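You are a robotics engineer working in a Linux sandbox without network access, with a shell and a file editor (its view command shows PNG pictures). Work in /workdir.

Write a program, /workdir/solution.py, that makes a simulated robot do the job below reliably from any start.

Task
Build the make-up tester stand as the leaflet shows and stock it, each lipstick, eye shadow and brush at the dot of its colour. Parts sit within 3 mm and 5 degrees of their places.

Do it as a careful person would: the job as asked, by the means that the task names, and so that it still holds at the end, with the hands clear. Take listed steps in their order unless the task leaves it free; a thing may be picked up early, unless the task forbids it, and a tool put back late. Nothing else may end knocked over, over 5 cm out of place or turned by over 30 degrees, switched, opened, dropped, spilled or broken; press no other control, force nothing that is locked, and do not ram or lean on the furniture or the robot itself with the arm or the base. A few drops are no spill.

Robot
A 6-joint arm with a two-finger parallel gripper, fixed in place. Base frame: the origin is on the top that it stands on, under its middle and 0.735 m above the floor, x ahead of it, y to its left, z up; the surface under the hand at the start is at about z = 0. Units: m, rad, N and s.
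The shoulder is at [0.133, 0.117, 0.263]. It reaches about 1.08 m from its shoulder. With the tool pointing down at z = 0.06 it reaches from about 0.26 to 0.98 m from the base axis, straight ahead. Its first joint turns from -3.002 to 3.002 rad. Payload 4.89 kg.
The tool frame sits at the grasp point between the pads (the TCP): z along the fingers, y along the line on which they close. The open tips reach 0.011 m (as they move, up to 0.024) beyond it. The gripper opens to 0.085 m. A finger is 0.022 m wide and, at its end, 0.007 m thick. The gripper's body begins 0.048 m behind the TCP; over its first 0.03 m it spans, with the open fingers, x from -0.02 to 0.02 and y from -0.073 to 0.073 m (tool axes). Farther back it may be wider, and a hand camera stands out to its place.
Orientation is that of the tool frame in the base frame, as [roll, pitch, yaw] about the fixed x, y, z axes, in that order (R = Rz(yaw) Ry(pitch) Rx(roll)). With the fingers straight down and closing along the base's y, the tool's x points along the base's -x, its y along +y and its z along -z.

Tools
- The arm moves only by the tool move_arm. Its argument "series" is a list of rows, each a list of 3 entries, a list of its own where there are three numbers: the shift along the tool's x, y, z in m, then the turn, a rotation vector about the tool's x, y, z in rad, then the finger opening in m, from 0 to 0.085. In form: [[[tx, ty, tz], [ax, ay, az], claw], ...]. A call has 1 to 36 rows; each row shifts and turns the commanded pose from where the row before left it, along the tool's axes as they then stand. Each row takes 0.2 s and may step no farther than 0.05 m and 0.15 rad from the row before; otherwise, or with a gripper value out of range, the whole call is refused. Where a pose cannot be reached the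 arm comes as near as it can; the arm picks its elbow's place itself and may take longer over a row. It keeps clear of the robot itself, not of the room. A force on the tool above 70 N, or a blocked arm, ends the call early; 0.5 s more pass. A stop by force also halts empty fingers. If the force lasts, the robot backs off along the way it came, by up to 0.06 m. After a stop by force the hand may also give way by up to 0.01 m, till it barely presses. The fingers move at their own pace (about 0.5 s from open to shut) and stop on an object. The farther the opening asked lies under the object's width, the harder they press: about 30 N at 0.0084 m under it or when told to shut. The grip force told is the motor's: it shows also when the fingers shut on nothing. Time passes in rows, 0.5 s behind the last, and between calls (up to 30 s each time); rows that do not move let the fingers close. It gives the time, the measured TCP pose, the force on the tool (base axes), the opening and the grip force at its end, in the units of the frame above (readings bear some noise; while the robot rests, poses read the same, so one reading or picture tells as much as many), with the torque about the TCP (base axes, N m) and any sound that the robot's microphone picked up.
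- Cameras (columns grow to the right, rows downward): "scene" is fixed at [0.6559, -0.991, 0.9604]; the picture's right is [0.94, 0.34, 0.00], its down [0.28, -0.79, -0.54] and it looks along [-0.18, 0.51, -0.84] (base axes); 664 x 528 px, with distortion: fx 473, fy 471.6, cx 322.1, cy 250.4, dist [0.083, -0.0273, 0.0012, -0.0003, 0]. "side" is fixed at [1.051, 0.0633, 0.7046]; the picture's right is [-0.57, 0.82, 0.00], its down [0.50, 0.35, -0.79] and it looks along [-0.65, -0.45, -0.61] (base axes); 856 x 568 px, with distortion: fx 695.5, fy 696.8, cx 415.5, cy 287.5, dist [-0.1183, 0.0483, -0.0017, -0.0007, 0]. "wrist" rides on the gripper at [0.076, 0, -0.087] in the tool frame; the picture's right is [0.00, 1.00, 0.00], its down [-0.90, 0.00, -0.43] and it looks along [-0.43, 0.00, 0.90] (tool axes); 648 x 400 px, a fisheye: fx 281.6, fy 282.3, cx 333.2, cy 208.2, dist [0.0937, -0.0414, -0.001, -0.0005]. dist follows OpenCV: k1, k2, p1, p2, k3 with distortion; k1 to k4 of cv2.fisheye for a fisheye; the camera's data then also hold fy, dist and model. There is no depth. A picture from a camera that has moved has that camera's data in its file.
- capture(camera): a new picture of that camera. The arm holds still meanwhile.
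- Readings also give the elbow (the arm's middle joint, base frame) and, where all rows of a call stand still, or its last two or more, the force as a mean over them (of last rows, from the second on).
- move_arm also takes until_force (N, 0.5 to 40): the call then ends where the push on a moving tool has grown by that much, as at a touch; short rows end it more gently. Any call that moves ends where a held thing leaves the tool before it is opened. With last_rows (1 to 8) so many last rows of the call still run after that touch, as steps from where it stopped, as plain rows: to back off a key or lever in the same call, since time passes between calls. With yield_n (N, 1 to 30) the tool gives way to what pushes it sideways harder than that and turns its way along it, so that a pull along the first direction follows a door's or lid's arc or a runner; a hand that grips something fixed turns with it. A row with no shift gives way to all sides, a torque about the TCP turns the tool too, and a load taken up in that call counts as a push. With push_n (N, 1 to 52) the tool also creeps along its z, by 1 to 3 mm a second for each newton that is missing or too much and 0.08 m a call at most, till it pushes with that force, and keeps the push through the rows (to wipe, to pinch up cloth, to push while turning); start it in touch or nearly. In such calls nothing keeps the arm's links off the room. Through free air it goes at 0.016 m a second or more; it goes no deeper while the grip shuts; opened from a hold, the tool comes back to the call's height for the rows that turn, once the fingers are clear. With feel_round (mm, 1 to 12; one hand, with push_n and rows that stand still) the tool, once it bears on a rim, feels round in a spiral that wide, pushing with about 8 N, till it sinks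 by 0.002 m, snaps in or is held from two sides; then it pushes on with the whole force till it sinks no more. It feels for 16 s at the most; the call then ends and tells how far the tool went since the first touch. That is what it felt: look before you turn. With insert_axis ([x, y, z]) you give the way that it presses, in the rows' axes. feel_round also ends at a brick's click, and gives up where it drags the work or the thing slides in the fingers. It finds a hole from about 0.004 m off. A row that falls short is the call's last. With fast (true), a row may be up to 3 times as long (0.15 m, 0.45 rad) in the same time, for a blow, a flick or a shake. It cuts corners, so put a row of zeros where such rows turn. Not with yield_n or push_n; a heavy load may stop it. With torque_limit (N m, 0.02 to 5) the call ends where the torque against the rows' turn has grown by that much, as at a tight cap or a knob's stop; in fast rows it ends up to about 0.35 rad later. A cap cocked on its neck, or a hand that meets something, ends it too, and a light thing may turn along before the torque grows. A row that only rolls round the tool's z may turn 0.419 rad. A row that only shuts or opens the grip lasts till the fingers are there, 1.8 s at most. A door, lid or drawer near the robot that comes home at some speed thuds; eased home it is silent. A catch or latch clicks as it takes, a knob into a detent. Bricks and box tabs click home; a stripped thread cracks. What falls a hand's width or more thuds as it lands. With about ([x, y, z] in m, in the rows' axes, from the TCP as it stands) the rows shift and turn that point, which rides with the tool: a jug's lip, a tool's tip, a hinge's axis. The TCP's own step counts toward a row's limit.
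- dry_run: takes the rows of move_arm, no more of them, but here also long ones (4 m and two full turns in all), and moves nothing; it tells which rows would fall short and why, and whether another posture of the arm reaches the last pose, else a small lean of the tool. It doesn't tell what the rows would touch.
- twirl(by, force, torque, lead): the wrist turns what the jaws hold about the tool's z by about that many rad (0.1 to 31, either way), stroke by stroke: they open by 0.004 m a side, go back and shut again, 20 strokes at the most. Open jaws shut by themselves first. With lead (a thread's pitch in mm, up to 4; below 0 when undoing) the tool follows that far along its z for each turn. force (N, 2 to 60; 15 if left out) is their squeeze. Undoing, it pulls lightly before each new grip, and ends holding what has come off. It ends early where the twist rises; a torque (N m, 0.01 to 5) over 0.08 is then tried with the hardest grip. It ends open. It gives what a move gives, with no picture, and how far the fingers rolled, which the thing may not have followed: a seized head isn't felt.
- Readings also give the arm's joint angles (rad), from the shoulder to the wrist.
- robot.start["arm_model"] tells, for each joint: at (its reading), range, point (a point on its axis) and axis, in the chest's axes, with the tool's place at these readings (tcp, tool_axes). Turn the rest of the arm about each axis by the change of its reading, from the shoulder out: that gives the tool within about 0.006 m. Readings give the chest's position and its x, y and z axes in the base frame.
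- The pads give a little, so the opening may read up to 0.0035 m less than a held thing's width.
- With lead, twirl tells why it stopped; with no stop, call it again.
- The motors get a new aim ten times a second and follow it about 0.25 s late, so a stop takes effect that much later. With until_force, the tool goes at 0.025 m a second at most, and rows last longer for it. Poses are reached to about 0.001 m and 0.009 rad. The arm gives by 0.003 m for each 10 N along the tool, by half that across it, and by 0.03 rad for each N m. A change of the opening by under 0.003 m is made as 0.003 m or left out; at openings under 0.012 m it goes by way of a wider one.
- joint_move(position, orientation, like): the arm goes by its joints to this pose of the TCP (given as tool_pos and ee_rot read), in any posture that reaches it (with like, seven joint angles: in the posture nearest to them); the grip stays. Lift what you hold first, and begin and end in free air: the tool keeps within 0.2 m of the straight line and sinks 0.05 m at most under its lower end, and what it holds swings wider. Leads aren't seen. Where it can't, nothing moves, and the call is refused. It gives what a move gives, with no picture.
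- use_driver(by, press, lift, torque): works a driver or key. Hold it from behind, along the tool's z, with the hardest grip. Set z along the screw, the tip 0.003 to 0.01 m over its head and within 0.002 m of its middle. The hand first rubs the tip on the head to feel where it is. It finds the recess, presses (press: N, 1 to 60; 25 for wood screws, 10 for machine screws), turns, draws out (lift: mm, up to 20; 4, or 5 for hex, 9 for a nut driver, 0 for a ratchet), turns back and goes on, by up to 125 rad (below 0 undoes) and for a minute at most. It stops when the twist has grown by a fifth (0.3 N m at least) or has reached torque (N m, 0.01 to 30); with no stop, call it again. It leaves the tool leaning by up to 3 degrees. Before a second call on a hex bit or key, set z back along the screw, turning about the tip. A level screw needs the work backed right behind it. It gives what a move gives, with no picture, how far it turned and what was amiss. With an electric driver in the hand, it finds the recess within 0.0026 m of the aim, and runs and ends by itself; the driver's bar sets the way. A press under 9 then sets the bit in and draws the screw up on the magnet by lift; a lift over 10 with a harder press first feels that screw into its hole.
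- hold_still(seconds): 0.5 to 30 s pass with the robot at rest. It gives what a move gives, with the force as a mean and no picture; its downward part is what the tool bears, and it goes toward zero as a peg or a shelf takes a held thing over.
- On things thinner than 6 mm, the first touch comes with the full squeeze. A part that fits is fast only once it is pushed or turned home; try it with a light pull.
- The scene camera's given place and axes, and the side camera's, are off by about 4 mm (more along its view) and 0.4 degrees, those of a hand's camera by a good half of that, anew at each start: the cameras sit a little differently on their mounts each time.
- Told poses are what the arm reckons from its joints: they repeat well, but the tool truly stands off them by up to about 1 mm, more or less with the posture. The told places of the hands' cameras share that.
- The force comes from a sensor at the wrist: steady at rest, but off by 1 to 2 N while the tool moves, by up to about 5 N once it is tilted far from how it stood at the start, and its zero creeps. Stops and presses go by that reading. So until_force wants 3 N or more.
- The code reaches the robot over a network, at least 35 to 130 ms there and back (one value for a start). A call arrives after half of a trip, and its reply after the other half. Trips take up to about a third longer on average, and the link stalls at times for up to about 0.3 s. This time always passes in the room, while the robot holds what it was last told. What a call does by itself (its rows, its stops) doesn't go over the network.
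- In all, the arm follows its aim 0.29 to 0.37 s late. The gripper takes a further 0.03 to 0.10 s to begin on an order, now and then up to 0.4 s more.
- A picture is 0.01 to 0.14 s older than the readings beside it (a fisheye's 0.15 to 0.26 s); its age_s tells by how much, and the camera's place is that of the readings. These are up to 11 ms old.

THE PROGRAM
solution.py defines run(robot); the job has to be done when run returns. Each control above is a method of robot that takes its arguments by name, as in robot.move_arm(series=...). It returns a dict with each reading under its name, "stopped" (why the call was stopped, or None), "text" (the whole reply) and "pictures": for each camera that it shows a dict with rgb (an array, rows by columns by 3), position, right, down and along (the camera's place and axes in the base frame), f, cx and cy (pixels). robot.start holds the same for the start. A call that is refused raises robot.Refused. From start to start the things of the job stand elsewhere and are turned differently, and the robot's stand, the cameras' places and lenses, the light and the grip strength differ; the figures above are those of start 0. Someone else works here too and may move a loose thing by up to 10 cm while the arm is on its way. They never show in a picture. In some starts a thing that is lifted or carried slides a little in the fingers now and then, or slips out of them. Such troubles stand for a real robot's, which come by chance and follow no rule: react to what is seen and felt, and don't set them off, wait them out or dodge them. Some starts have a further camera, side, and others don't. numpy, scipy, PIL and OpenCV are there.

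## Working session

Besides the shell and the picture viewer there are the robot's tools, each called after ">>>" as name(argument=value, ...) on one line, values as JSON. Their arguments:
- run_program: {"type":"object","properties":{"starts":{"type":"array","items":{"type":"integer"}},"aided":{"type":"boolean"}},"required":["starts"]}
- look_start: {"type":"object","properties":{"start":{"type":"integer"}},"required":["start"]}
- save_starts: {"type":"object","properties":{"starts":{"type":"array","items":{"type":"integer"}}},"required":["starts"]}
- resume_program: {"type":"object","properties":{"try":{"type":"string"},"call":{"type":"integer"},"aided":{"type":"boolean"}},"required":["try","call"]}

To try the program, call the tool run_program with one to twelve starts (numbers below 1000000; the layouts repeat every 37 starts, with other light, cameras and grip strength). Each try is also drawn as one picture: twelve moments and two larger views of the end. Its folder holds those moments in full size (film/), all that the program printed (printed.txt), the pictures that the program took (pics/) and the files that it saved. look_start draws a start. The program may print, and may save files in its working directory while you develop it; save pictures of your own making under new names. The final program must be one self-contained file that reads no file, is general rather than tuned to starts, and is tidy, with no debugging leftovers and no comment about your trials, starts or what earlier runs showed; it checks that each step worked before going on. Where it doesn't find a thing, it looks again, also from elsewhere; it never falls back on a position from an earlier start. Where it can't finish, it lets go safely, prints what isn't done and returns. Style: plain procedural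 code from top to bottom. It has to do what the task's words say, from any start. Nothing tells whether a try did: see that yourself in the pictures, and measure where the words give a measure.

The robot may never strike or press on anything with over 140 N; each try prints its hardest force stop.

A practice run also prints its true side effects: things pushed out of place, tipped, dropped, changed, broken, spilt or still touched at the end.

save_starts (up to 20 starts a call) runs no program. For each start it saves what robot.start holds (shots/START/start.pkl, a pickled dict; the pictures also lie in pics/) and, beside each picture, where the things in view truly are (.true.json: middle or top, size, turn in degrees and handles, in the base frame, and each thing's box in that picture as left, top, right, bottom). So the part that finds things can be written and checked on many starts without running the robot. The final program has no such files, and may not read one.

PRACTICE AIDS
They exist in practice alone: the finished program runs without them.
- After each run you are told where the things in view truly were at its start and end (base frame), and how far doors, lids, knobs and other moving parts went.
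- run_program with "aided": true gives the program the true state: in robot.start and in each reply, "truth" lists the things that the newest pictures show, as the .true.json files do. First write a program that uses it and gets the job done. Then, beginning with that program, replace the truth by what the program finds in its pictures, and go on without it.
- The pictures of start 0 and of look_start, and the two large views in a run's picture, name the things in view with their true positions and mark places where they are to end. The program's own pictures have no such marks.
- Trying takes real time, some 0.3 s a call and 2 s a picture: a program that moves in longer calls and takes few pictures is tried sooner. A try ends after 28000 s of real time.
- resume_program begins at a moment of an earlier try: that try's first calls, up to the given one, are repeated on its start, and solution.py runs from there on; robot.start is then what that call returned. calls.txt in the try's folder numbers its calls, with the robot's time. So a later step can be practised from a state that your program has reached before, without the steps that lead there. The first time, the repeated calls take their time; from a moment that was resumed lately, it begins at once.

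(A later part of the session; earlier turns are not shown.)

View /workdir/v/a.png

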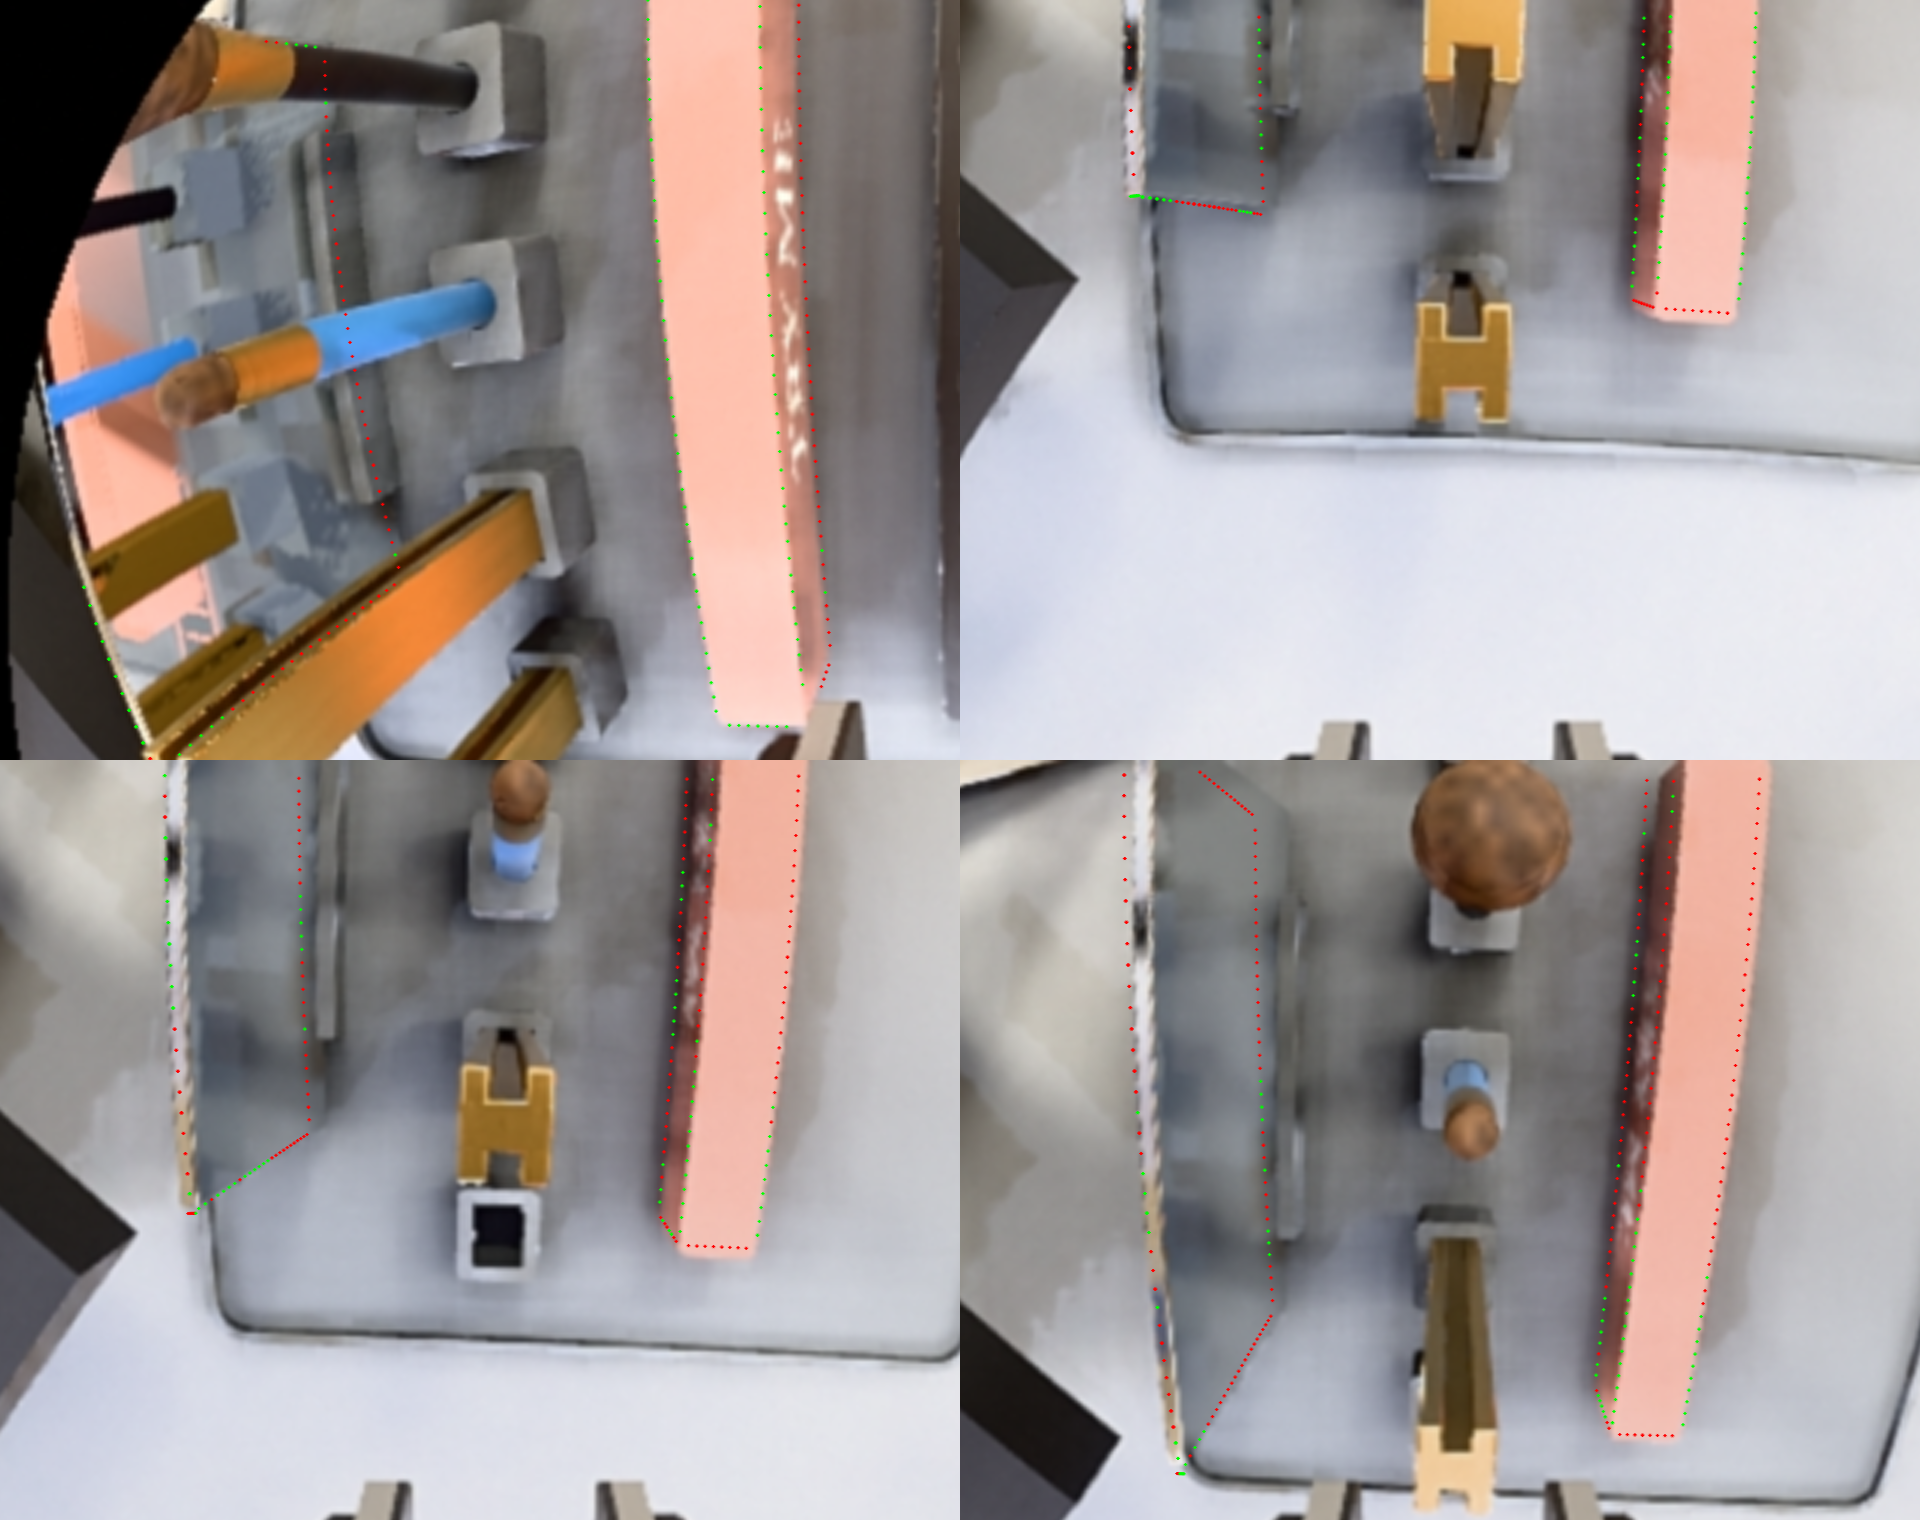

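```bash
cd /workdir; ls; wc -l src/*.py dev/*.py; cat src/a_head.py src/b_shapes.py src/c_things.py
```

```text
dev
pics
runs
shots
solution.py
src
start0
v
    79 src/a_head.py
   197 src/b_shapes.py
    90 src/c_things.py
   169 src/d_camera.py
    90 src/e_arm.py
    90 src/f_find.py
   193 src/g_plan.py
   127 src/h_look.py
    89 src/i_grip.py
    76 src/k_leaflet.py
    11 src/y_start.py
  1211 dev/_lib.py
    45 dev/ba.py
    51 dev/cam.py
    37 dev/col.py
    28 dev/dbg.py
    55 dev/dims.py
    41 dev/exp1.py
    13 dev/exp2.py
    43 dev/exp_common.py
    26 dev/fake.py
    13 dev/foot.py
    29 dev/hooks.py
    18 dev/leaf.py
    19 dev/lib0.py
    15 dev/mont.py
    11 dev/plate.py
    25 dev/t1.py
     7 dev/t2.py
    17 dev/t3.py
    14 dev/t4.py
     7 dev/tr.py
  2936 total
"""Build the make-up tester stand and stock it.

The steps follow the leaflet: riser, lipsticks, eye shadows, posts, mirror, header, brushes.
Every part is found in the hand camera's pictures, looked at again just before it is gripped,
measured in the fingers, felt into its seat and then looked at once more.

Lengths are in metres, except in the tables of shapes, which are in millimetres.
A pose is a 4 x 4 matrix in the robot's base frame. A part's origin is the middle of its foot.
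"""
from itertools import product
from types import SimpleNamespace

import cv2
import numpy as np
from scipy.optimize import least_squares, linear_sum_assignment
from scipy.spatial.transform import Rotation

MM = 0.001
X, Y, Z = np.eye(3)


# ------------------------------------------------------------------ geometry

def turn(vector):
    return cv2.Rodrigues(np.array(vector, float))[0]


def turn_of(matrix):
    return Rotation.from_matrix(matrix).as_rotvec()


def pose_of(position=(0, 0, 0), axes=np.eye(3)):
    pose = np.eye(4)
    pose[:3, :3] = axes
    pose[:3, 3] = position
    return pose


def upright(x, y, z, yaw=0.0):
    return pose_of((x, y, z), turn(Z * yaw))


def shifted(pose, shift):
    return pose_of(pose[:3, 3] + shift, pose[:3, :3])


def inverse(pose):
    return pose_of(-pose[:3, 3] @ pose[:3, :3], pose[:3, :3].T)


def carried(pose, points):
    return np.asarray(points) @ pose[:3, :3].T + pose[:3, 3]


def yaw_of(pose):
    return np.arctan2(pose[1, 0], pose[0, 0])


def length(vectors):
    return np.linalg.norm(vectors, axis=-1)


def unit(vectors):
    return vectors / np.maximum(length(vectors), 1e-12)[..., None]


def wrapped(angle, period=2 * np.pi):
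    return (angle + period / 2) % period - period / 2


def angle_between(a, b):
    return np.arccos(np.clip(unit(a) @ unit(b), -1, 1))


def circle(count):
    """Unit vectors all round the z axis."""
    angles = (np.arange(count) + 0.5) * 2 * np.pi / count
    return np.stack([np.cos(angles), np.sin(angles), 0 * angles], 1)


# ------------------------------------------------------------------ shapes
# A block is [middle x, y, z, half size x, y, z, radius of its upright edges].
# An edge point is [place, direction, normal of one face, normal of the other face].

def block(x, y, z, radius=0.0):
    """A block from its spans in millimetres; a single number stands for a span about zero."""
    spans = np.array([(-s / 2, s / 2) if np.isscalar(s) else sorted(s) for s in (x, y, z)], float)
    return np.r_[spans.mean(1), np.ptp(spans, axis=1) / 2, radius] * MM


def rod(width, z):
    return block(width, width, z, width / 2)


def line_edge(a, b, face, other, step=3.0):
    a, b = np.array(a, float), np.array(b, float)
    count = max(2, int(length(b - a) / step))
    share = (np.arange(count)[:, None] + 0.75) / (count + 0.5)
    return np.hstack([(a + share * (b - a)) * MM, np.tile(np.r_[unit(b - a), face, other], (count, 1))])


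def ring_edge(x, y, z, radius, face=Z, outward=False, count=20):
    out = circle(count)
    faces = np.tile(face, (count, 1)) * 1.0
    return np.hstack([(out * radius + (x, y, z)) * MM, np.cross(Z, out), faces, out if outward else faces])


def rim_edge(corners, z, step=3.0):
    """The outline of a figure on a face that looks up."""
    pairs = zip(corners, corners[1:] + corners[:1])
    return np.vstack([line_edge((*a, z), (*b, z), Z, Z, step) for a, b in pairs])


def rectangle(x, y, long, wide):
    return [(x + i * long / 2, y + j * wide / 2) for i, j in ((-1, -1), (1, -1), (1, 1), (-1, 1))]


def box_edges(long, wide, high, step=4.0):
    half, middle, edges = np.array([long, wide, high]) / 2, Z * high / 2, []
    for along, first, second in ((X, Y, Z), (Y, Z, X), (Z, X, Y)):
        reach = along * (half - 1.0)
        for i in (-1, 1):
            for j in (-1, 1):
                at = middle + (i * first + j * second) * half
                edges.append(line_edge(at - reach, at + reach, i * first, j * second,
                                       min(step, length(reach) / 4)))
    return np.vstack(edges)


def block_points(blocks, step):
    """Points all over the faces of some blocks."""
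    points = []
    for b in blocks:
        axes = [np.linspace(-h, h, int(np.ceil(2 * h / step)) + 1) for h in b[3:6]]
        grid = np.stack(np.meshgrid(*axes, indexing="ij"), -1).reshape(-1, 3)
        grid = grid[(np.abs(grid) > b[3:6] - 1e-9).any(1)]
        core = np.clip(grid[:, :2], b[6] - b[3:5], b[3:5] - b[6])
        over = grid[:, :2] - core
        grid[:, :2] = core + over * np.minimum(1, b[6] / np.maximum(length(over), 1e-9))[:, None]
        points.append(grid + b[:3])
    return np.vstack(points)


def block_distance(points, blocks):
    """Signed distance of each point from the nearest of some blocks."""
    nearest = np.full(points.shape[:-1], np.inf)
    for b in blocks:
        q = np.abs(points - b[:3]) - b[3:6] + (b[6], b[6], 0)
        across = np.hypot(*np.maximum(q[..., :2], 0).T).T + np.minimum(q[..., :2].max(-1), 0) - b[6]
        outside = np.hypot(np.maximum(across, 0), np.maximum(q[..., 2], 0))
        nearest = np.minimum(nearest, outside + np.minimum(np.maximum(across, q[..., 2]), 0))
    return nearest


def blocks_hide(points, eye, blocks, grow):
    """Which points lie behind some blocks as seen from the eye."""
    hidden = np.zeros(len(points), bool)
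    way = eye - points
    way[np.abs(way) < 1e-9] = 1e-9
    for b in blocks:
        half = b[3:6] + grow
        low, high = (b[:3] - half - points) / way, (b[:3] + half - points) / way
        enter, leave = np.minimum(low, high), np.maximum(low, high)
        if b[6] >= min(b[3], b[4]) - 1e-9:
            off, flat = points[:, :2] - b[:2], (way[:, :2] ** 2).sum(1)
            near = -(off * way[:, :2]).sum(1) / flat
            chord = np.sqrt(np.maximum(near ** 2 - ((off ** 2).sum(1) - half[0] ** 2) / flat, 0))
            enter[:, :2], leave[:, :2] = (near - chord)[:, None], (near + chord)[:, None]
        hidden |= np.maximum(enter.max(1), 0) < np.minimum(leave.min(1), 1)
    return hidden


def shape_of(blocks, edges, profile=(), opaque=None):
    """The profile holds stretches of (height, radius) of a round thing; the opaque blocks hide its own edges."""
    return SimpleNamespace(blocks=blocks, edges=np.vstack(edges), profile=profile,
                           opaque=blocks if opaque is None else opaque)


# The base, seen from its front: x to the right, y to the back.
BASE_TOP = 22.5
WELL_FLOOR = 16.5
ROW_X = -22.0
RISER_HOLES = [-82.5 + 33 * i for i in range(6)]
WELLS = [(-102.0 + 51 * i, -56.0) for i in range(5)]
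LIPSTICK_DOTS = [(ROW_X + x, -19.0) for x in RISER_HOLES]
POST_HOLES = [(ROW_X - 82, 63.0), (ROW_X + 82, 63.0)]
BRUSH_HOLES = [(110.0, -10.0), (110.0, 26.0), (110.0, 62.0)]
BRUSH_DOTS = [(125.5, y) for _, y in BRUSH_HOLES]


def base_shape():
    edges = [ring_edge(x, y, BASE_TOP, 6.0) for x, y in LIPSTICK_DOTS]
    edges += [ring_edge(x, y, WELL_FLOOR, 7.8) for x, y in WELLS[:4]]
    edges += [ring_edge(x, y, BASE_TOP, 4.9) for x, y in BRUSH_DOTS]
    edges += [ring_edge(x, y, BASE_TOP, 5.6) for x, y in BRUSH_HOLES]
    edges += [rim_edge(rectangle(x, y, 18.4, 14.4), BASE_TOP, 2.0) for x, y in POST_HOLES]
    return shape_of([block(270, 164, (0, BASE_TOP), 10)], edges, opaque=[])


def riser_shape():
    edges = [ring_edge(x, 0, 28, 9.6, count=24) for x in RISER_HOLES] + [box_edges(200, 30, 28)]
    return shape_of([block(200, 30, (0, 28))], edges)


def lipstick_shape():
    edges = [ring_edge(0, 0, 0, 8.8, -Z, True), ring_edge(0, 0, 38, 8.7, Z, True),
             ring_edge(0, 0, 38, 7.4, 0 * Z, True), ring_edge(0, 0, 52, 7.3, Z, True),
             ring_edge(0, 0, 52, 6.0, 0 * Z, True)]
    profile = [[(1, 8.8), (37, 8.8)], [(39, 7.3), (51, 7.3)], [(53, 6), (62, 6), (67, 4.9), (70.5, 2.9), (72, 0.5)]]
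    return shape_of([rod(17.6, (0, 38)), rod(14.6, (38, 52)), rod(12, (52, 68)), rod(7, (68, 72))], edges, profile)


def shadow_shape():
    edges = [ring_edge(0, 0, 0, 18, -Z, True, 36), ring_edge(0, 0, 17.5, 18, Z, True, 48),
             ring_edge(0, 0, 18, 15, count=48)]
    return shape_of([rod(36, (0, 18))], edges, [[(1, 18), (17, 18)]])


def post_shape():
    side = [(9, -7), (9, -2.8), (4, -2.8), (4, 2.8), (9, 2.8), (9, 7)]
    section = side + [(-x, -y) for x, y in side]
    edges = [rim_edge(section, 134, 1.5)]
    edges += [line_edge((9 * i, 7 * j, 2), (9 * i, 7 * j, 132), X * i, Y * j) for i in (-1, 1) for j in (-1, 1)]
    edges += [line_edge((-8, 7 * j, 0), (8, 7 * j, 0), -Z, Y * j, 2.0) for j in (-1, 1)]
    return shape_of([block(18, 14, (0, 134))], edges)


def mirror_shape():
    return shape_of([block(154, 3, (0, 102))], [box_edges(154, 3, 102)])


def header_shape():
    return shape_of([block(198, 22, (0, 32))], [box_edges(198, 22, 32)])


def brush_shape(ferrule, head, tall):
    bulge = 100 + 0.58 * (tall - 100)
    crown = [(bulge + (tall - bulge) * np.sin(a), head / 2 * np.cos(a)) for a in (0.5, 1.0, 1.45)]
    profile = [[(1, 5.2), (79, 5.2)], [(81, 5.2), (99, ferrule / 2)],
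               [(101, ferrule / 2), ((100 + bulge) / 2, 0.42 * head), (bulge, head / 2)] + crown]
    edges = [ring_edge(0, 0, 0, 5.2, -Z, True, 16), ring_edge(0, 0, 80, 5.2, 0 * Z, True, 16),
             ring_edge(0, 0, 100, ferrule / 2, 0 * Z, True, 16)]
    blocks = [rod(10.4, (0, 84)), rod(ferrule, (84, 102)), rod(0.75 * head, (102, tall)), rod(head, (109, tall - 6))]
    return shape_of(blocks, edges, profile)


def tip_reach(gap):
    """How far the finger tips stand out beyond the TCP at this opening."""
    return 0.011 + np.sqrt(0.0575 ** 2 - (gap / 2 - 0.0055) ** 2) - 0.044


def hand_blocks(gap):
    """The hand in the tool frame. The two pads come first."""
    side, tip = gap / 2 / MM, tip_reach(gap) / MM
    knuckle = 64 + 0.25 * side
    blocks = [block(22, (s * side, s * (side + 7.5)), (tip - 37.5, tip)) for s in (-1, 1)]
    for s in (-1, 1):
        blocks += [block(15, (s * (side + 5), s * (side + 13)), (tip - 38, tip - 16)),
                   block(27, (s * (side + 1), s * (side + 31)), (tip - 56, tip - 37)),
                   block(38, (s * (0.5 * side + 6), s * (0.5 * (side + 31 + knuckle))), (tip - 72, tip - 50))]
    return blocks + [block(40, 2 * knuckle, (-98, -58)), block(40, 56, (-60, -48)), rod(82, (-298, -86)),
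                     block((36, 98), 30, (-127, -84)), block((-60, -36), 38, (-127, -80))]



# The leaflet's frame lies in its sheet: x along the lower edge, z up the sheet, y to its back.
LEAFLET_LEAN = pose_of(axes=turn(-X * np.radians(30)))


def leaflet_shape():
    def frame(x0, x1, z0, z1):
        corners = [(x0, 0, z0), (x1, 0, z0), (x1, 0, z1), (x0, 0, z1)]
        return [line_edge(a, b, -Y, -Y, 6.0) for a, b in zip(corners, corners[1:] + corners[:1])]

    edges = frame(-210, 210, 3, 303) + frame(45, 159, 14, 80) + frame(51, 134, 67, 77) + frame(51, 134, 45, 58)
    return shape_of([block(420, (0, 3), (0, 304))], edges)


# ------------------------------------------------------------------ the things of the job

LIPSTICK_COLOURS = {"beige": (218, 175, 128), "pink": (224, 138, 142), "orange": (228, 134, 78),
                    "red": (200, 58, 44), "purple": (130, 72, 106), "brown": (122, 84, 52)}
SHADOW_COLOURS = {"blue": (136, 176, 238), "teal": (110, 232, 228), "green": (178, 232, 126),
                  "yellow": (244, 220, 168), "grey": (232, 226, 222)}
BRUSH_COLOURS = {"eye": (72, 114, 165), "blush": (222, 148, 160), "bronzer": (40, 30, 26)}
BRUSH_SIZES = {"eye": (9.5, 11, 115), "blush": (11.5, 18, 125), "bronzer": (13, 25, 134)}
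BLACK, GOLD, HAIR, SALMON, PAPER = (45, 42, 38), (165, 112, 48), (130, 97, 72), (240, 182, 168), (240, 234, 218)
WRONG_WAY_UP = turn(X * np.pi)


def spots(colour, width, points):
    """Points of a thing that show a colour, in patches of about this width."""
    return SimpleNamespace(colour=colour, width=width * MM, points=np.array(points, float).reshape(-1, 3) * MM)


def on_axis(*heights):
    return [(0, 0, z) for z in heights]


def resting(shape, axes):
    """The pose in which a shape lies on the ground at the origin when it is turned like this."""
    return pose_of((0, 0, -(block_points(shape.blocks, 0.01) @ axes.T)[:, 2].min()), axes)


def make_thing(name, kind, shape, looks, period, falls=(), seat=None):
    """The period is the turn about its z axis that leaves the thing the same; 0 for a round thing."""
    return SimpleNamespace(name=name, kind=kind, shape=shape, looks=looks, period=period, seat=seat,
                           rests=[np.eye(4)] + [resting(shape, axes) for axes in falls],
                           points=block_points(shape.blocks, 0.007), pose=None, placed=False)


def make_leaflet():
    discs = [(80, 115, 175), (60, 155, 140), (110, 155, 60), (222, 182, 62)]
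    looks = [spots(c, 15, (59 + 21.5 * i, 0, 24)) for i, c in enumerate(discs)]
    looks += [spots((218, 145, 112), 12, [(x, 0, 72) for x in (58, 80, 105, 128)]),
              spots((85, 70, 55), 14, [(-70, 0, 237), (-40, 0, 231), (55, 0, 51), (130, 0, 51)]),
              spots((125, 122, 112), 25, [(x, 0, 286) for x in range(-185, 135, 40)]),
              spots(PAPER, 200, [(x, 0, z) for x in (-180, -20, 20, 185) for z in (25, 70)]
                    + [(x, 0, 300) for x in (-190, -100, 0, 100, 190)])]
    leaflet = make_thing("leaflet", "leaflet", leaflet_shape(), looks, 2 * np.pi)
    leaflet.rests = [LEAFLET_LEAN]
    return leaflet


def make_base():
    wells = [(135, 175, 235), (110, 228, 222), (178, 225, 125), (244, 215, 150)]
    dots = [(240, 205, 175), (246, 175, 185), (248, 165, 120), (240, 115, 110), (180, 115, 175), (175, 130, 105)]
    looks = [spots(c, 15, (*at, WELL_FLOOR)) for c, at in zip(wells, WELLS)]
    looks += [spots(c, 12, (*at, BASE_TOP)) for c, at in zip(dots, LIPSTICK_DOTS)]
    looks += [spots((125, 118, 105), 14, [(*at, BASE_TOP) for at in POST_HOLES + BRUSH_HOLES]),
              spots(PAPER, 200, [(x, y, BASE_TOP) for x in (-128, 90) for y in (-30, 40, 74)])]
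    return make_thing("base", "base", base_shape(), looks, 2 * np.pi)


def make_parts():
    """The parts in the leaflet's order, each with its seat in the base's frame."""
    def seat(at, height):
        return upright(at[0] * MM, at[1] * MM, height * MM)

    def bar(colour, width, height):
        return [spots(colour, width, [(0, 0, height / 2)] + [(x, y * width, z * height) for x in (-92, -60, -25, 25, 60, 92)
                                                             for y, z in ((-0.3, 0.3), (0.3, 0.3), (0, 0.8))])]

    side, face = turn(Y * np.pi / 2), turn(X * np.pi / 2)
    parts = [make_thing("riser", "riser", riser_shape(), bar(BLACK, 30, 28), np.pi, [face, WRONG_WAY_UP],
                        seat((ROW_X, 8), 16.5))]
    for (name, colour), x in zip(LIPSTICK_COLOURS.items(), RISER_HOLES):
        looks = [spots(colour, 17, on_axis(20, 5, 12, 28, 35, 57, 62, 68))]
        parts.append(make_thing(name + " lipstick", "lipstick", lipstick_shape(), looks, 0, [side],
                                seat((ROW_X + x, 8), 30.3)))
    for (name, colour), at in zip(SHADOW_COLOURS.items(), WELLS):
        looks = [spots(colour, 30, np.vstack([np.zeros(3), circle(6) * 11]) + Z * 18),
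                 spots(BLACK, 10, circle(10) * 16.8 + Z * 16)]
        parts.append(make_thing(name + " eye shadow", "shadow", shadow_shape(), looks, 0, seat=seat(at, WELL_FLOOR)))
    for name, at in zip(("left post", "right post"), POST_HOLES):
        looks = [spots(GOLD, 18, on_axis(80, 32, 45, 60, 95, 110, 122, 130))]
        parts.append(make_thing(name, "post", post_shape(), looks, np.pi, [side, face], seat(at, 2.5)))
    parts.append(make_thing("mirror", "mirror", mirror_shape(), [], np.pi, [face], seat((ROW_X, 63), BASE_TOP)))
    parts.append(make_thing("header", "header", header_shape(), bar(SALMON, 22, 32), np.pi, [face, WRONG_WAY_UP],
                            seat((ROW_X, 63), 124)))
    for (name, colour), at in zip(BRUSH_COLOURS.items(), BRUSH_HOLES):
        ferrule, head, tall = BRUSH_SIZES[name]
        looks = [spots(colour, 11, on_axis(55, 30, 42, 66, 76)), spots(HAIR, head, on_axis(106, tall - 7))]
        parts.append(make_thing(name + " brush", "brush", brush_shape(ferrule, head, tall), looks, 0, [side],
                                seat(at, 2.5)))
    return parts
```

```bash
cd /workdir; cat src/d_camera.py src/e_arm.py src/f_find.py
```

```text
# ------------------------------------------------------------------ pictures

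def make_view(picture, mount=np.eye(4), hand=None, gap=0.085):
    """A picture with its camera. The mount is the hand camera's measured offset from its told place."""
    told = pose_of(picture["position"], np.array([picture["right"], picture["down"], picture["along"]]).T)
    image = cv2.GaussianBlur(np.asarray(picture["rgb"], np.float32), (0, 0), 0.6)
    view = SimpleNamespace(image=image, tones=tones(image), maps={}, told=told, pose=told @ mount, hand=hand, gap=gap,
                           focal=np.array([picture["f"], picture.get("fy", picture["f"])]),
                           middle=np.array([picture["cx"], picture["cy"]]),
                           dist=np.array(picture.get("dist", np.zeros(5)), float),
                           fisheye=picture.get("model") == "fisheye", clear=np.zeros(image.shape[:2], np.float32))
    view.clear[2:-2, 2:-2] = 1
    if hand is not None:
        cover(view, hand, hand_blocks(gap)[:-3])
    return view


def cover(view, pose, blocks):
    """Mark the pixels in which these blocks hide the table."""
    for b in blocks:
        pixels = project(view, carried(pose, block_points([b], 0.01)))
        pixels = pixels[pixels[:, 0] > -999]
        if len(pixels) > 2:
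            cv2.fillConvexPoly(view.clear, cv2.convexHull(np.int32(pixels)), 0)


def project(view, points):
    """Pixels of points; those outside the lens's field come out far off the picture."""
    x, y, z = np.moveaxis((points - view.pose[:3, 3]) @ view.pose[:3, :3], -1, 0)
    k, radius = view.dist, np.maximum(np.hypot(x, y), 1e-12)
    angle = np.arctan2(radius, z)
    if view.fisheye:
        a = angle ** 2
        scale = angle * (1 + a * (k[0] + a * (k[1] + a * (k[2] + a * k[3])))) / radius
        flat = np.stack([x * scale, y * scale], -1)
    else:
        x, y = x / np.maximum(z, 1e-6), y / np.maximum(z, 1e-6)
        a = np.minimum(x * x + y * y, 4)
        scale = 1 + a * (k[0] + a * (k[1] + a * k[4]))
        flat = np.stack([x * scale + 2 * k[2] * x * y + k[3] * (a + 2 * x * x),
                         y * scale + 2 * k[3] * x * y + k[2] * (a + 2 * y * y)], -1)
    return np.where(angle[..., None] < (1.04 if view.fisheye else 0.8), flat * view.focal + view.middle, -1000.0)


def rays(view, pixels):
    lens = np.array([[view.focal[0], 0, view.middle[0]], [0, view.focal[1], view.middle[1]], [0, 0, 1]])
    undo = cv2.fisheye.undistortPoints if view.fisheye else cv2.undistortPoints
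    flat = undo(np.array(pixels, float).reshape(-1, 1, 2), lens, view.dist).reshape(-1, 2)
    return unit(np.c_[flat, np.ones(len(flat))] @ view.pose[:3, :3].T)


def sample(image, pixels):
    flat = pixels.reshape(-1, 2).astype(np.float32)
    padded = np.vstack([flat, np.zeros((1024 - len(flat) % 1024, 2), np.float32)]).reshape(-1, 1024, 2)
    values = cv2.remap(image, padded, None, cv2.INTER_LINEAR, borderMode=cv2.BORDER_REPLICATE)
    return values.reshape((-1,) + image.shape[2:])[:len(flat)].reshape(pixels.shape[:-1] + image.shape[2:])


def in_picture(view, pixels, border=3):
    high, wide = view.image.shape[:2]
    return ((pixels > border) & (pixels < (wide - 1 - border, high - 1 - border))).all(-1)


def in_sight(view, points, screens):
    """Which points the view shows, with the hand and the screens (pairs of pose and blocks) in the way."""
    seen = in_picture(view, project(view, points))
    eye = view.pose[:3, 3]
    if view.hand is not None:
        screens = list(screens) + [(view.hand, hand_blocks(view.gap)[:-3])]
    for pose, blocks in screens:
        back = inverse(pose)
        seen &= ~blocks_hide(carried(back, points), carried(back, eye), blocks, 0.0008)
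    return seen


# ------------------------------------------------------------------ fitting a shape to the edges in pictures

def outline(shape, eye):
    """The shape's edge points and their directions that face an eye given in its own frame."""
    places, ways = shape.edges[:, :3], shape.edges[:, 3:6]
    sight = unit(eye - places)
    facing = np.maximum((sight * shape.edges[:, 6:9]).sum(1), (sight * shape.edges[:, 9:]).sum(1)) > 0.06
    places, ways = [places[facing]], [ways[facing]]
    distance, bearing = np.hypot(eye[0], eye[1]), np.arctan2(eye[1], eye[0])
    for stretch in shape.profile:
        for (z0, r0), (z1, r1) in zip(stretch, stretch[1:]):
            count = max(1, int(np.hypot(z1 - z0, r1 - r0) / 1.5))
            share = (np.arange(count) + 0.5) / count
            z, r = (z0 + share * (z1 - z0)) * MM, (r0 + share * (r1 - r0)) * MM
            graze = (r + (r1 - r0) / (z1 - z0) * (eye[2] - z)) / max(distance, 1e-6)
            z, r, graze = (v[np.abs(graze) < 0.98] for v in (z, r, graze))
            for side in (-1, 1):
                a = bearing + side * np.arccos(graze)
                places.append(np.stack([r * np.cos(a), r * np.sin(a), z], 1))
                normal = np.stack([np.cos(a), np.sin(a), 0 * a - (r1 - r0) / (z1 - z0)], 1)
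                ways.append(unit(np.cross(normal, eye - places[-1])))
    places, ways = np.vstack(places), np.vstack(ways)
    free = ~blocks_hide(places + unit(eye - places) * 0.002, eye, shape.opaque, -0.0012)
    return places[free], ways[free]


def edge_strength(view, shape, pose, screens, reach):
    """For each edge point in sight: its place, its pixel, its normal, and the contrast along that normal."""
    places, ways = outline(shape, carried(inverse(pose), view.pose[:3, 3]))
    seen = in_sight(view, carried(pose, places), screens)
    places, ways = places[seen], ways[seen]
    pixels = project(view, carried(pose, places))
    along = unit(project(view, carried(pose, places + ways * 1e-4)) - pixels)
    normals = along[:, ::-1] * (1, -1)
    steps = np.arange(-2 * reach - 3, 2 * reach + 4) / 2
    across = pixels[:, None] + steps[:, None] * normals[:, None]
    colours = sum(sample(view.image, across + s * along[:, None]) for s in (-0.8, 0, 0.8)) / 3
    colours = 16 * np.sqrt(colours + 8)
    contrast = length(colours[:, 3:] - colours[:, :-3])
    contrast = (contrast[:, 1:] + contrast[:, :-1]) / 2
    return places, pixels, normals, contrast, steps[2:-2]


def match_edges(view, shape, pose, screens, reach):
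    """The picture's edge that lies next to each edge point of the shape, with a weight."""
    places, pixels, normals, contrast, steps = edge_strength(view, shape, pose, screens, reach)
    left, middle, right = contrast[:, :-2], contrast[:, 1:-1], contrast[:, 2:]
    merit = np.minimum(middle, 40 + 0.2 * middle) * np.exp(-0.5 * (steps[1:-1] / (0.7 * reach)) ** 2)
    best = (merit * (middle >= left) * (middle > right)).argmax(1)[:, None]
    left, middle, right = (np.take_along_axis(v, best, 1)[:, 0] for v in (left, middle, right))
    offset = steps[1:-1][best[:, 0]] + 0.25 * (right - left) / np.maximum(2 * middle - left - right, 1e-6)
    weights = np.clip((middle - 4) / 16, 0, 1) * (middle >= left) * (middle > right)
    return SimpleNamespace(view=view, places=places, normals=normals, weights=weights,
                           pixels=pixels + normals * np.clip(offset, -reach, reach)[:, None])


def edge_errors(match, pose):
    return ((project(match.view, carried(pose, match.places)) - match.pixels) * match.normals).sum(1)


def nudged(pose, change, axes, pivot):
    """A pose after a shift and a turn, both in the given axes, the turn about a point of the part."""
    spin, centre = turn(axes @ change[3:]), carried(pose, pivot)
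    return pose_of(centre + spin @ (pose[:3, 3] - centre) + axes @ change[:3], spin @ pose[:3, :3])


def fit_shape(views, shape, guess, freedom, screens=(), axes=np.eye(3), pivot=np.zeros(3), reaches=(6, 4, 3, 2, 2)):
    """The pose near a guess at which a shape's edges lie on those of the pictures.

    The freedom says how far the pose may be off in each of its six ways. The result holds the pose,
    the share of the edge points that found their edge, their number, and the doubt left in each way.
    """
    freedom, change = np.array(freedom, float), np.zeros(6)
    for reach in reaches:
        matches = [match_edges(v, shape, nudged(guess, change * freedom, axes, pivot), screens, reach) for v in views]
        weights = np.concatenate([m.weights for m in matches])
        if len(weights) < 8:
            return SimpleNamespace(pose=guess, share=0.0, count=0, doubt=freedom)

        def errors(c):
            pose = nudged(guess, c * freedom, axes, pivot)
            return np.concatenate([edge_errors(m, pose) for m in matches])

        slopes = np.stack([(errors(change + 1e-3 * e) - errors(change)) / 1e-3 for e in np.eye(6)], 1)
        for _ in range(4):
            error = errors(change)
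            trust = weights / (1 + (error / (0.22 * reach)) ** 2) ** 2
            stiffness = slopes.T @ (slopes * trust[:, None]) + np.eye(6)
            change = change - np.linalg.solve(stiffness, slopes.T @ (trust * error) + change)
    found = (np.abs(errors(change)) < 0.8) * np.minimum(1, 2 * weights)
    return SimpleNamespace(pose=nudged(guess, change * freedom, axes, pivot), share=found.mean(), count=found.sum(),
                           doubt=np.sqrt(np.diag(np.linalg.inv(stiffness))) * freedom)


# ------------------------------------------------------------------ the arm

SHOULDER = np.array([0.06, 0.0, 0.263])
UPPER_ARM, FOREARM, SIDE_STEP, WRIST_STEP, HAND_LENGTH = 0.425, 0.392, 0.134, 0.1, 0.242
JOINT_LOW = np.array([-2.85, -1.5, 0.3, -1.0, 0.35, -2.9])
JOINT_HIGH = np.array([2.85, 1.8, 2.78, 4.6, 2.8, 2.9])
OPEN = 0.085
DOWN = np.diag([-1.0, 1, -1])


def joints_at(pose):
    """The six joint angles that put the tool at a pose with the elbow up, or None if it is out of reach."""
    wrist = pose[:3, 3] - HAND_LENGTH * pose[:3, 2] - SHOULDER
    span = np.hypot(wrist[0], wrist[1])
    if span < SIDE_STEP + 0.04:
        return None
    swing = np.arctan2(wrist[1], wrist[0]) - np.arcsin(SIDE_STEP / span)
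    local = turn(-Z * swing)
    (ax, _, az), (wx, _, wz), (ahead, _, up) = local @ pose[:3, 0], local @ pose[:3, 2], local @ wrist
    pitch, lean = np.arctan2(-wx, -wz), np.arcsin(np.clip(local[1] @ pose[:3, 2], -1, 1))
    ahead, up = ahead - WRIST_STEP * np.cos(pitch), up + WRIST_STEP * np.sin(pitch)
    bend = (ahead ** 2 + up ** 2 - UPPER_ARM ** 2 - FOREARM ** 2) / (2 * UPPER_ARM * FOREARM)
    if abs(bend) > 1:
        return None
    elbow = np.arccos(bend)
    lift = np.arctan2(ahead, up) - np.arctan2(FOREARM * np.sin(elbow), UPPER_ARM + FOREARM * bend)
    zero = np.array([-np.cos(pitch), 0, np.sin(pitch)])
    roll = np.arctan2(local @ pose[:3, 0] @ np.cross(local @ pose[:3, 2], zero), ax * zero[0] + az * zero[2])
    joints = np.array([swing, lift, elbow, lift + elbow - pitch, np.pi / 2 - lean, roll])
    return joints if (joints > JOINT_LOW).all() and (joints < JOINT_HIGH).all() else None


def arm_at(joints):
    """The poses of upper arm, forearm, wrist and tool at these joint angles."""
    swing, lift, elbow, flex, lean, roll = joints
    upper = pose_of(SHOULDER, turn(Z * swing) @ turn(Y * lift))
    fore = upper @ pose_of(Z * UPPER_ARM, turn(Y * elbow))
    wrist = fore @ pose_of(Z * FOREARM + Y * SIDE_STEP, turn(-Y * flex))
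    axes = turn(X * (np.pi / 2 - lean)) @ DOWN @ turn(Z * roll)
    return upper, fore, wrist, wrist @ pose_of(X * WRIST_STEP + HAND_LENGTH * axes[:, 2], axes)


def hand_pose(reading):
    return pose_of(reading["tool_pos"], Rotation.from_euler("xyz", reading["ee_rot"]).as_matrix())


def between(a, b, share):
    spin = turn(share * turn_of(b[:3, :3] @ a[:3, :3].T))
    return pose_of(a[:3, 3] + share * (b[:3, 3] - a[:3, 3]), spin @ a[:3, :3])


def apart(a, b):
    """Distance and angle between two poses."""
    return length(a[:3, 3] - b[:3, 3]), length(turn_of(a[:3, :3].T @ b[:3, :3]))


def line(a, b, step):
    """The poses after a on the straight way to b."""
    distance, angle = apart(a, b)
    count = max(1, int(np.ceil(distance / step)), int(np.ceil(angle / 0.13)))
    return [between(a, b, (i + 1) / count) for i in range(count)]


def note_reading(job, reading):
    job.reading, job.hand = reading, hand_pose(reading)


def move(job, poses=(), gap=None, step=0.04, rest=2, **options):
    """Lead the tool from where it is in straight lines through some poses; returns why it stopped early, or None."""
    job.gap = job.gap if gap is None else float(np.clip(gap, 0, OPEN))
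    stations = [job.hand]
    for pose in poses:
        stations += line(stations[-1], pose, step)
    stations += stations[-1:] * rest
    steps = [inverse(a) @ b for a, b in zip(stations, stations[1:])]
    rows = [[np.round(s[:3, 3], 7).tolist(), np.round(turn_of(s[:3, :3]), 7).tolist(), job.gap] for s in steps]
    for first in range(0, len(rows), 36):
        note_reading(job, job.robot.move_arm(series=rows[first:first + 36], **options))
        if job.reading["stopped"]:
            break
    return job.reading["stopped"]


def snapshot(job):
    picture = job.robot.capture(camera="wrist")["pictures"]["wrist"]
    view = make_view(picture, job.mount, job.hand, job.reading["finger_gap"])
    if job.load is not None:
        cover(view, job.hand @ job.hold, job.load.shape.blocks)
    return view


# ------------------------------------------------------------------ finding things by their colours

def tones(colours):
    """Redness, blueness and brightness on a logarithmic scale."""
    red, green, blue = np.moveaxis(np.log(np.asarray(colours, np.float32) + 25), -1, 0)
    return np.stack([red - green, blue - (red + green) / 2, (red + green + blue) / 3], -1)


def colour_match(seen, colour):
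    """How well tones agree with a colour, from 0 to 1. Glare and shade make it paler or darker, seldom another hue."""
    wanted = tones(colour)
    strength = length(wanted[:2])
    way = wanted[:2] / max(strength, 1e-6)
    off = seen - wanted
    paler, other, darker = off[..., :2] @ way, off[..., :2] @ (way[1], -way[0]), off[..., 2]
    return np.exp(-0.5 * ((paler / (0.07 + 0.3 * strength)) ** 2 + (other / (0.07 + 0.1 * strength)) ** 2
                          + (darker / (0.7 - 0.12 * (wanted[2] - 1.5))) ** 2)).astype(np.float32)


def colour_map(view, look):
    """How well each pixel has a colour, less how well its wide surroundings have it too."""
    key = look.colour, look.width
    if key not in view.maps:
        match = colour_match(view.tones, look.colour)
        size = int(5 * look.width * view.focal[0] / max(view.pose[2, 3], 0.15)) | 1
        view.maps[key] = match - cv2.blur(match, (size, size)) if look.width < 0.1 else 0.5 * match
    return view.maps[key]


def colour_score(views, looks, poses):
    """The mean colour match of a thing's spots at each of many poses."""
    total, count = 0, 0
    for look in looks:
        points = np.einsum("nij,pj->npi", poses[:, :3, :3], look.points) + poses[:, None, :3, 3]
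        for view in views:
            pixels = project(view, points)
            seen = sample(view.clear, pixels)
            total, count = total + (sample(colour_map(view, look), pixels) * seen).sum(1), count + seen.sum(1)
    return total / (count + 0.15 * sum(len(look.points) for look in looks))


def laid_out(places, rest, anchor):
    """Poses of a resting thing from rows of x, y, z and yaw; x and y are those of its anchor point."""
    poses = np.tile(np.eye(4), (len(places), 1, 1))
    poses[:, :3, :3] = Rotation.from_rotvec(places[:, 3:] * Z).as_matrix()
    poses[:, :3, 3] = places[:, :3]
    return poses @ shifted(rest, -carried(rest, anchor) * (1, 1, 0))


def spread_best(scores, places, spacing, count):
    """The indices of the best scores, no two of them at nearly the same place."""
    chosen, scores = [], scores.copy()
    while len(chosen) < count and scores.max() > 0:
        chosen.append(scores.argmax())
        scores[length(places - places[chosen[-1]]) < spacing] = 0
    return np.array(chosen, int)


def candidates(views, thing, rest, middle, radius, count=4):
    """The likeliest poses of a thing at rest near a place, with their colour scores, best first."""
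    found, step = [], max(0.003, thing.looks[0].width / 5)
    span = np.arange(-radius, radius, step)
    grid = np.stack(np.meshgrid(span + middle[0], span + middle[1], [0.002], [0.0]), -1).reshape(-1, 4)
    lever = np.ptp(thing.points @ rest[:3, :3].T, axis=0)[:2].max() / 2
    period = thing.period if rest[2, 2] > 0.5 else 2 * np.pi
    yaws = np.arange(0, period, max(0.05, step / lever)) if period else np.zeros(1)
    for look in thing.looks[:4] if thing.seat is None else thing.looks[:1]:
        anchor = look.points[0]
        pixels = [project(view, grid[:, :3] + Z * carried(rest, anchor)[2]) for view in views]
        seen = [sample(view.clear, p) for view, p in zip(views, pixels)]
        scores = sum(sample(colour_map(v, look), p) * s for v, p, s in zip(views, pixels, seen)) / (sum(seen) + 0.3)
        good = np.flatnonzero(scores > 0.08)
        if not len(good):
            continue
        seeds = grid[good[spread_best(scores[good], grid[good], 2 * step, 12 if thing.seat is None else 90)]]
        places = (seeds[:, None] + yaws[:, None] * (0, 0, 0, 1)).reshape(-1, 4)
        poses = laid_out(places, rest, anchor)
        for place in places[spread_best(colour_score(views, thing.looks, poses), poses[:, :3, 3], 0.015, count)]:
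            steps = np.stack(np.meshgrid(*[[0, -1, 1]] * 2, [0], [0, -1, 1] if period else [0]), -1).reshape(-1, 4)
            for size in (2, 2, 1, 1, 1, 0.5, 0.5, 0.25):
                tried = place + steps * size * step / (1, 1, 1, lever)
                scores = colour_score(views, thing.looks, laid_out(tried, rest, anchor))
                place = tried[scores.argmax()]
            found.append((scores.max(), laid_out(place[None], rest, anchor)[0]))
    if not found:
        return []
    scores, poses = map(np.array, zip(*found))
    return [(scores[i], poses[i]) for i in spread_best(scores, poses[:, :3, 3], 0.012, count)]
```

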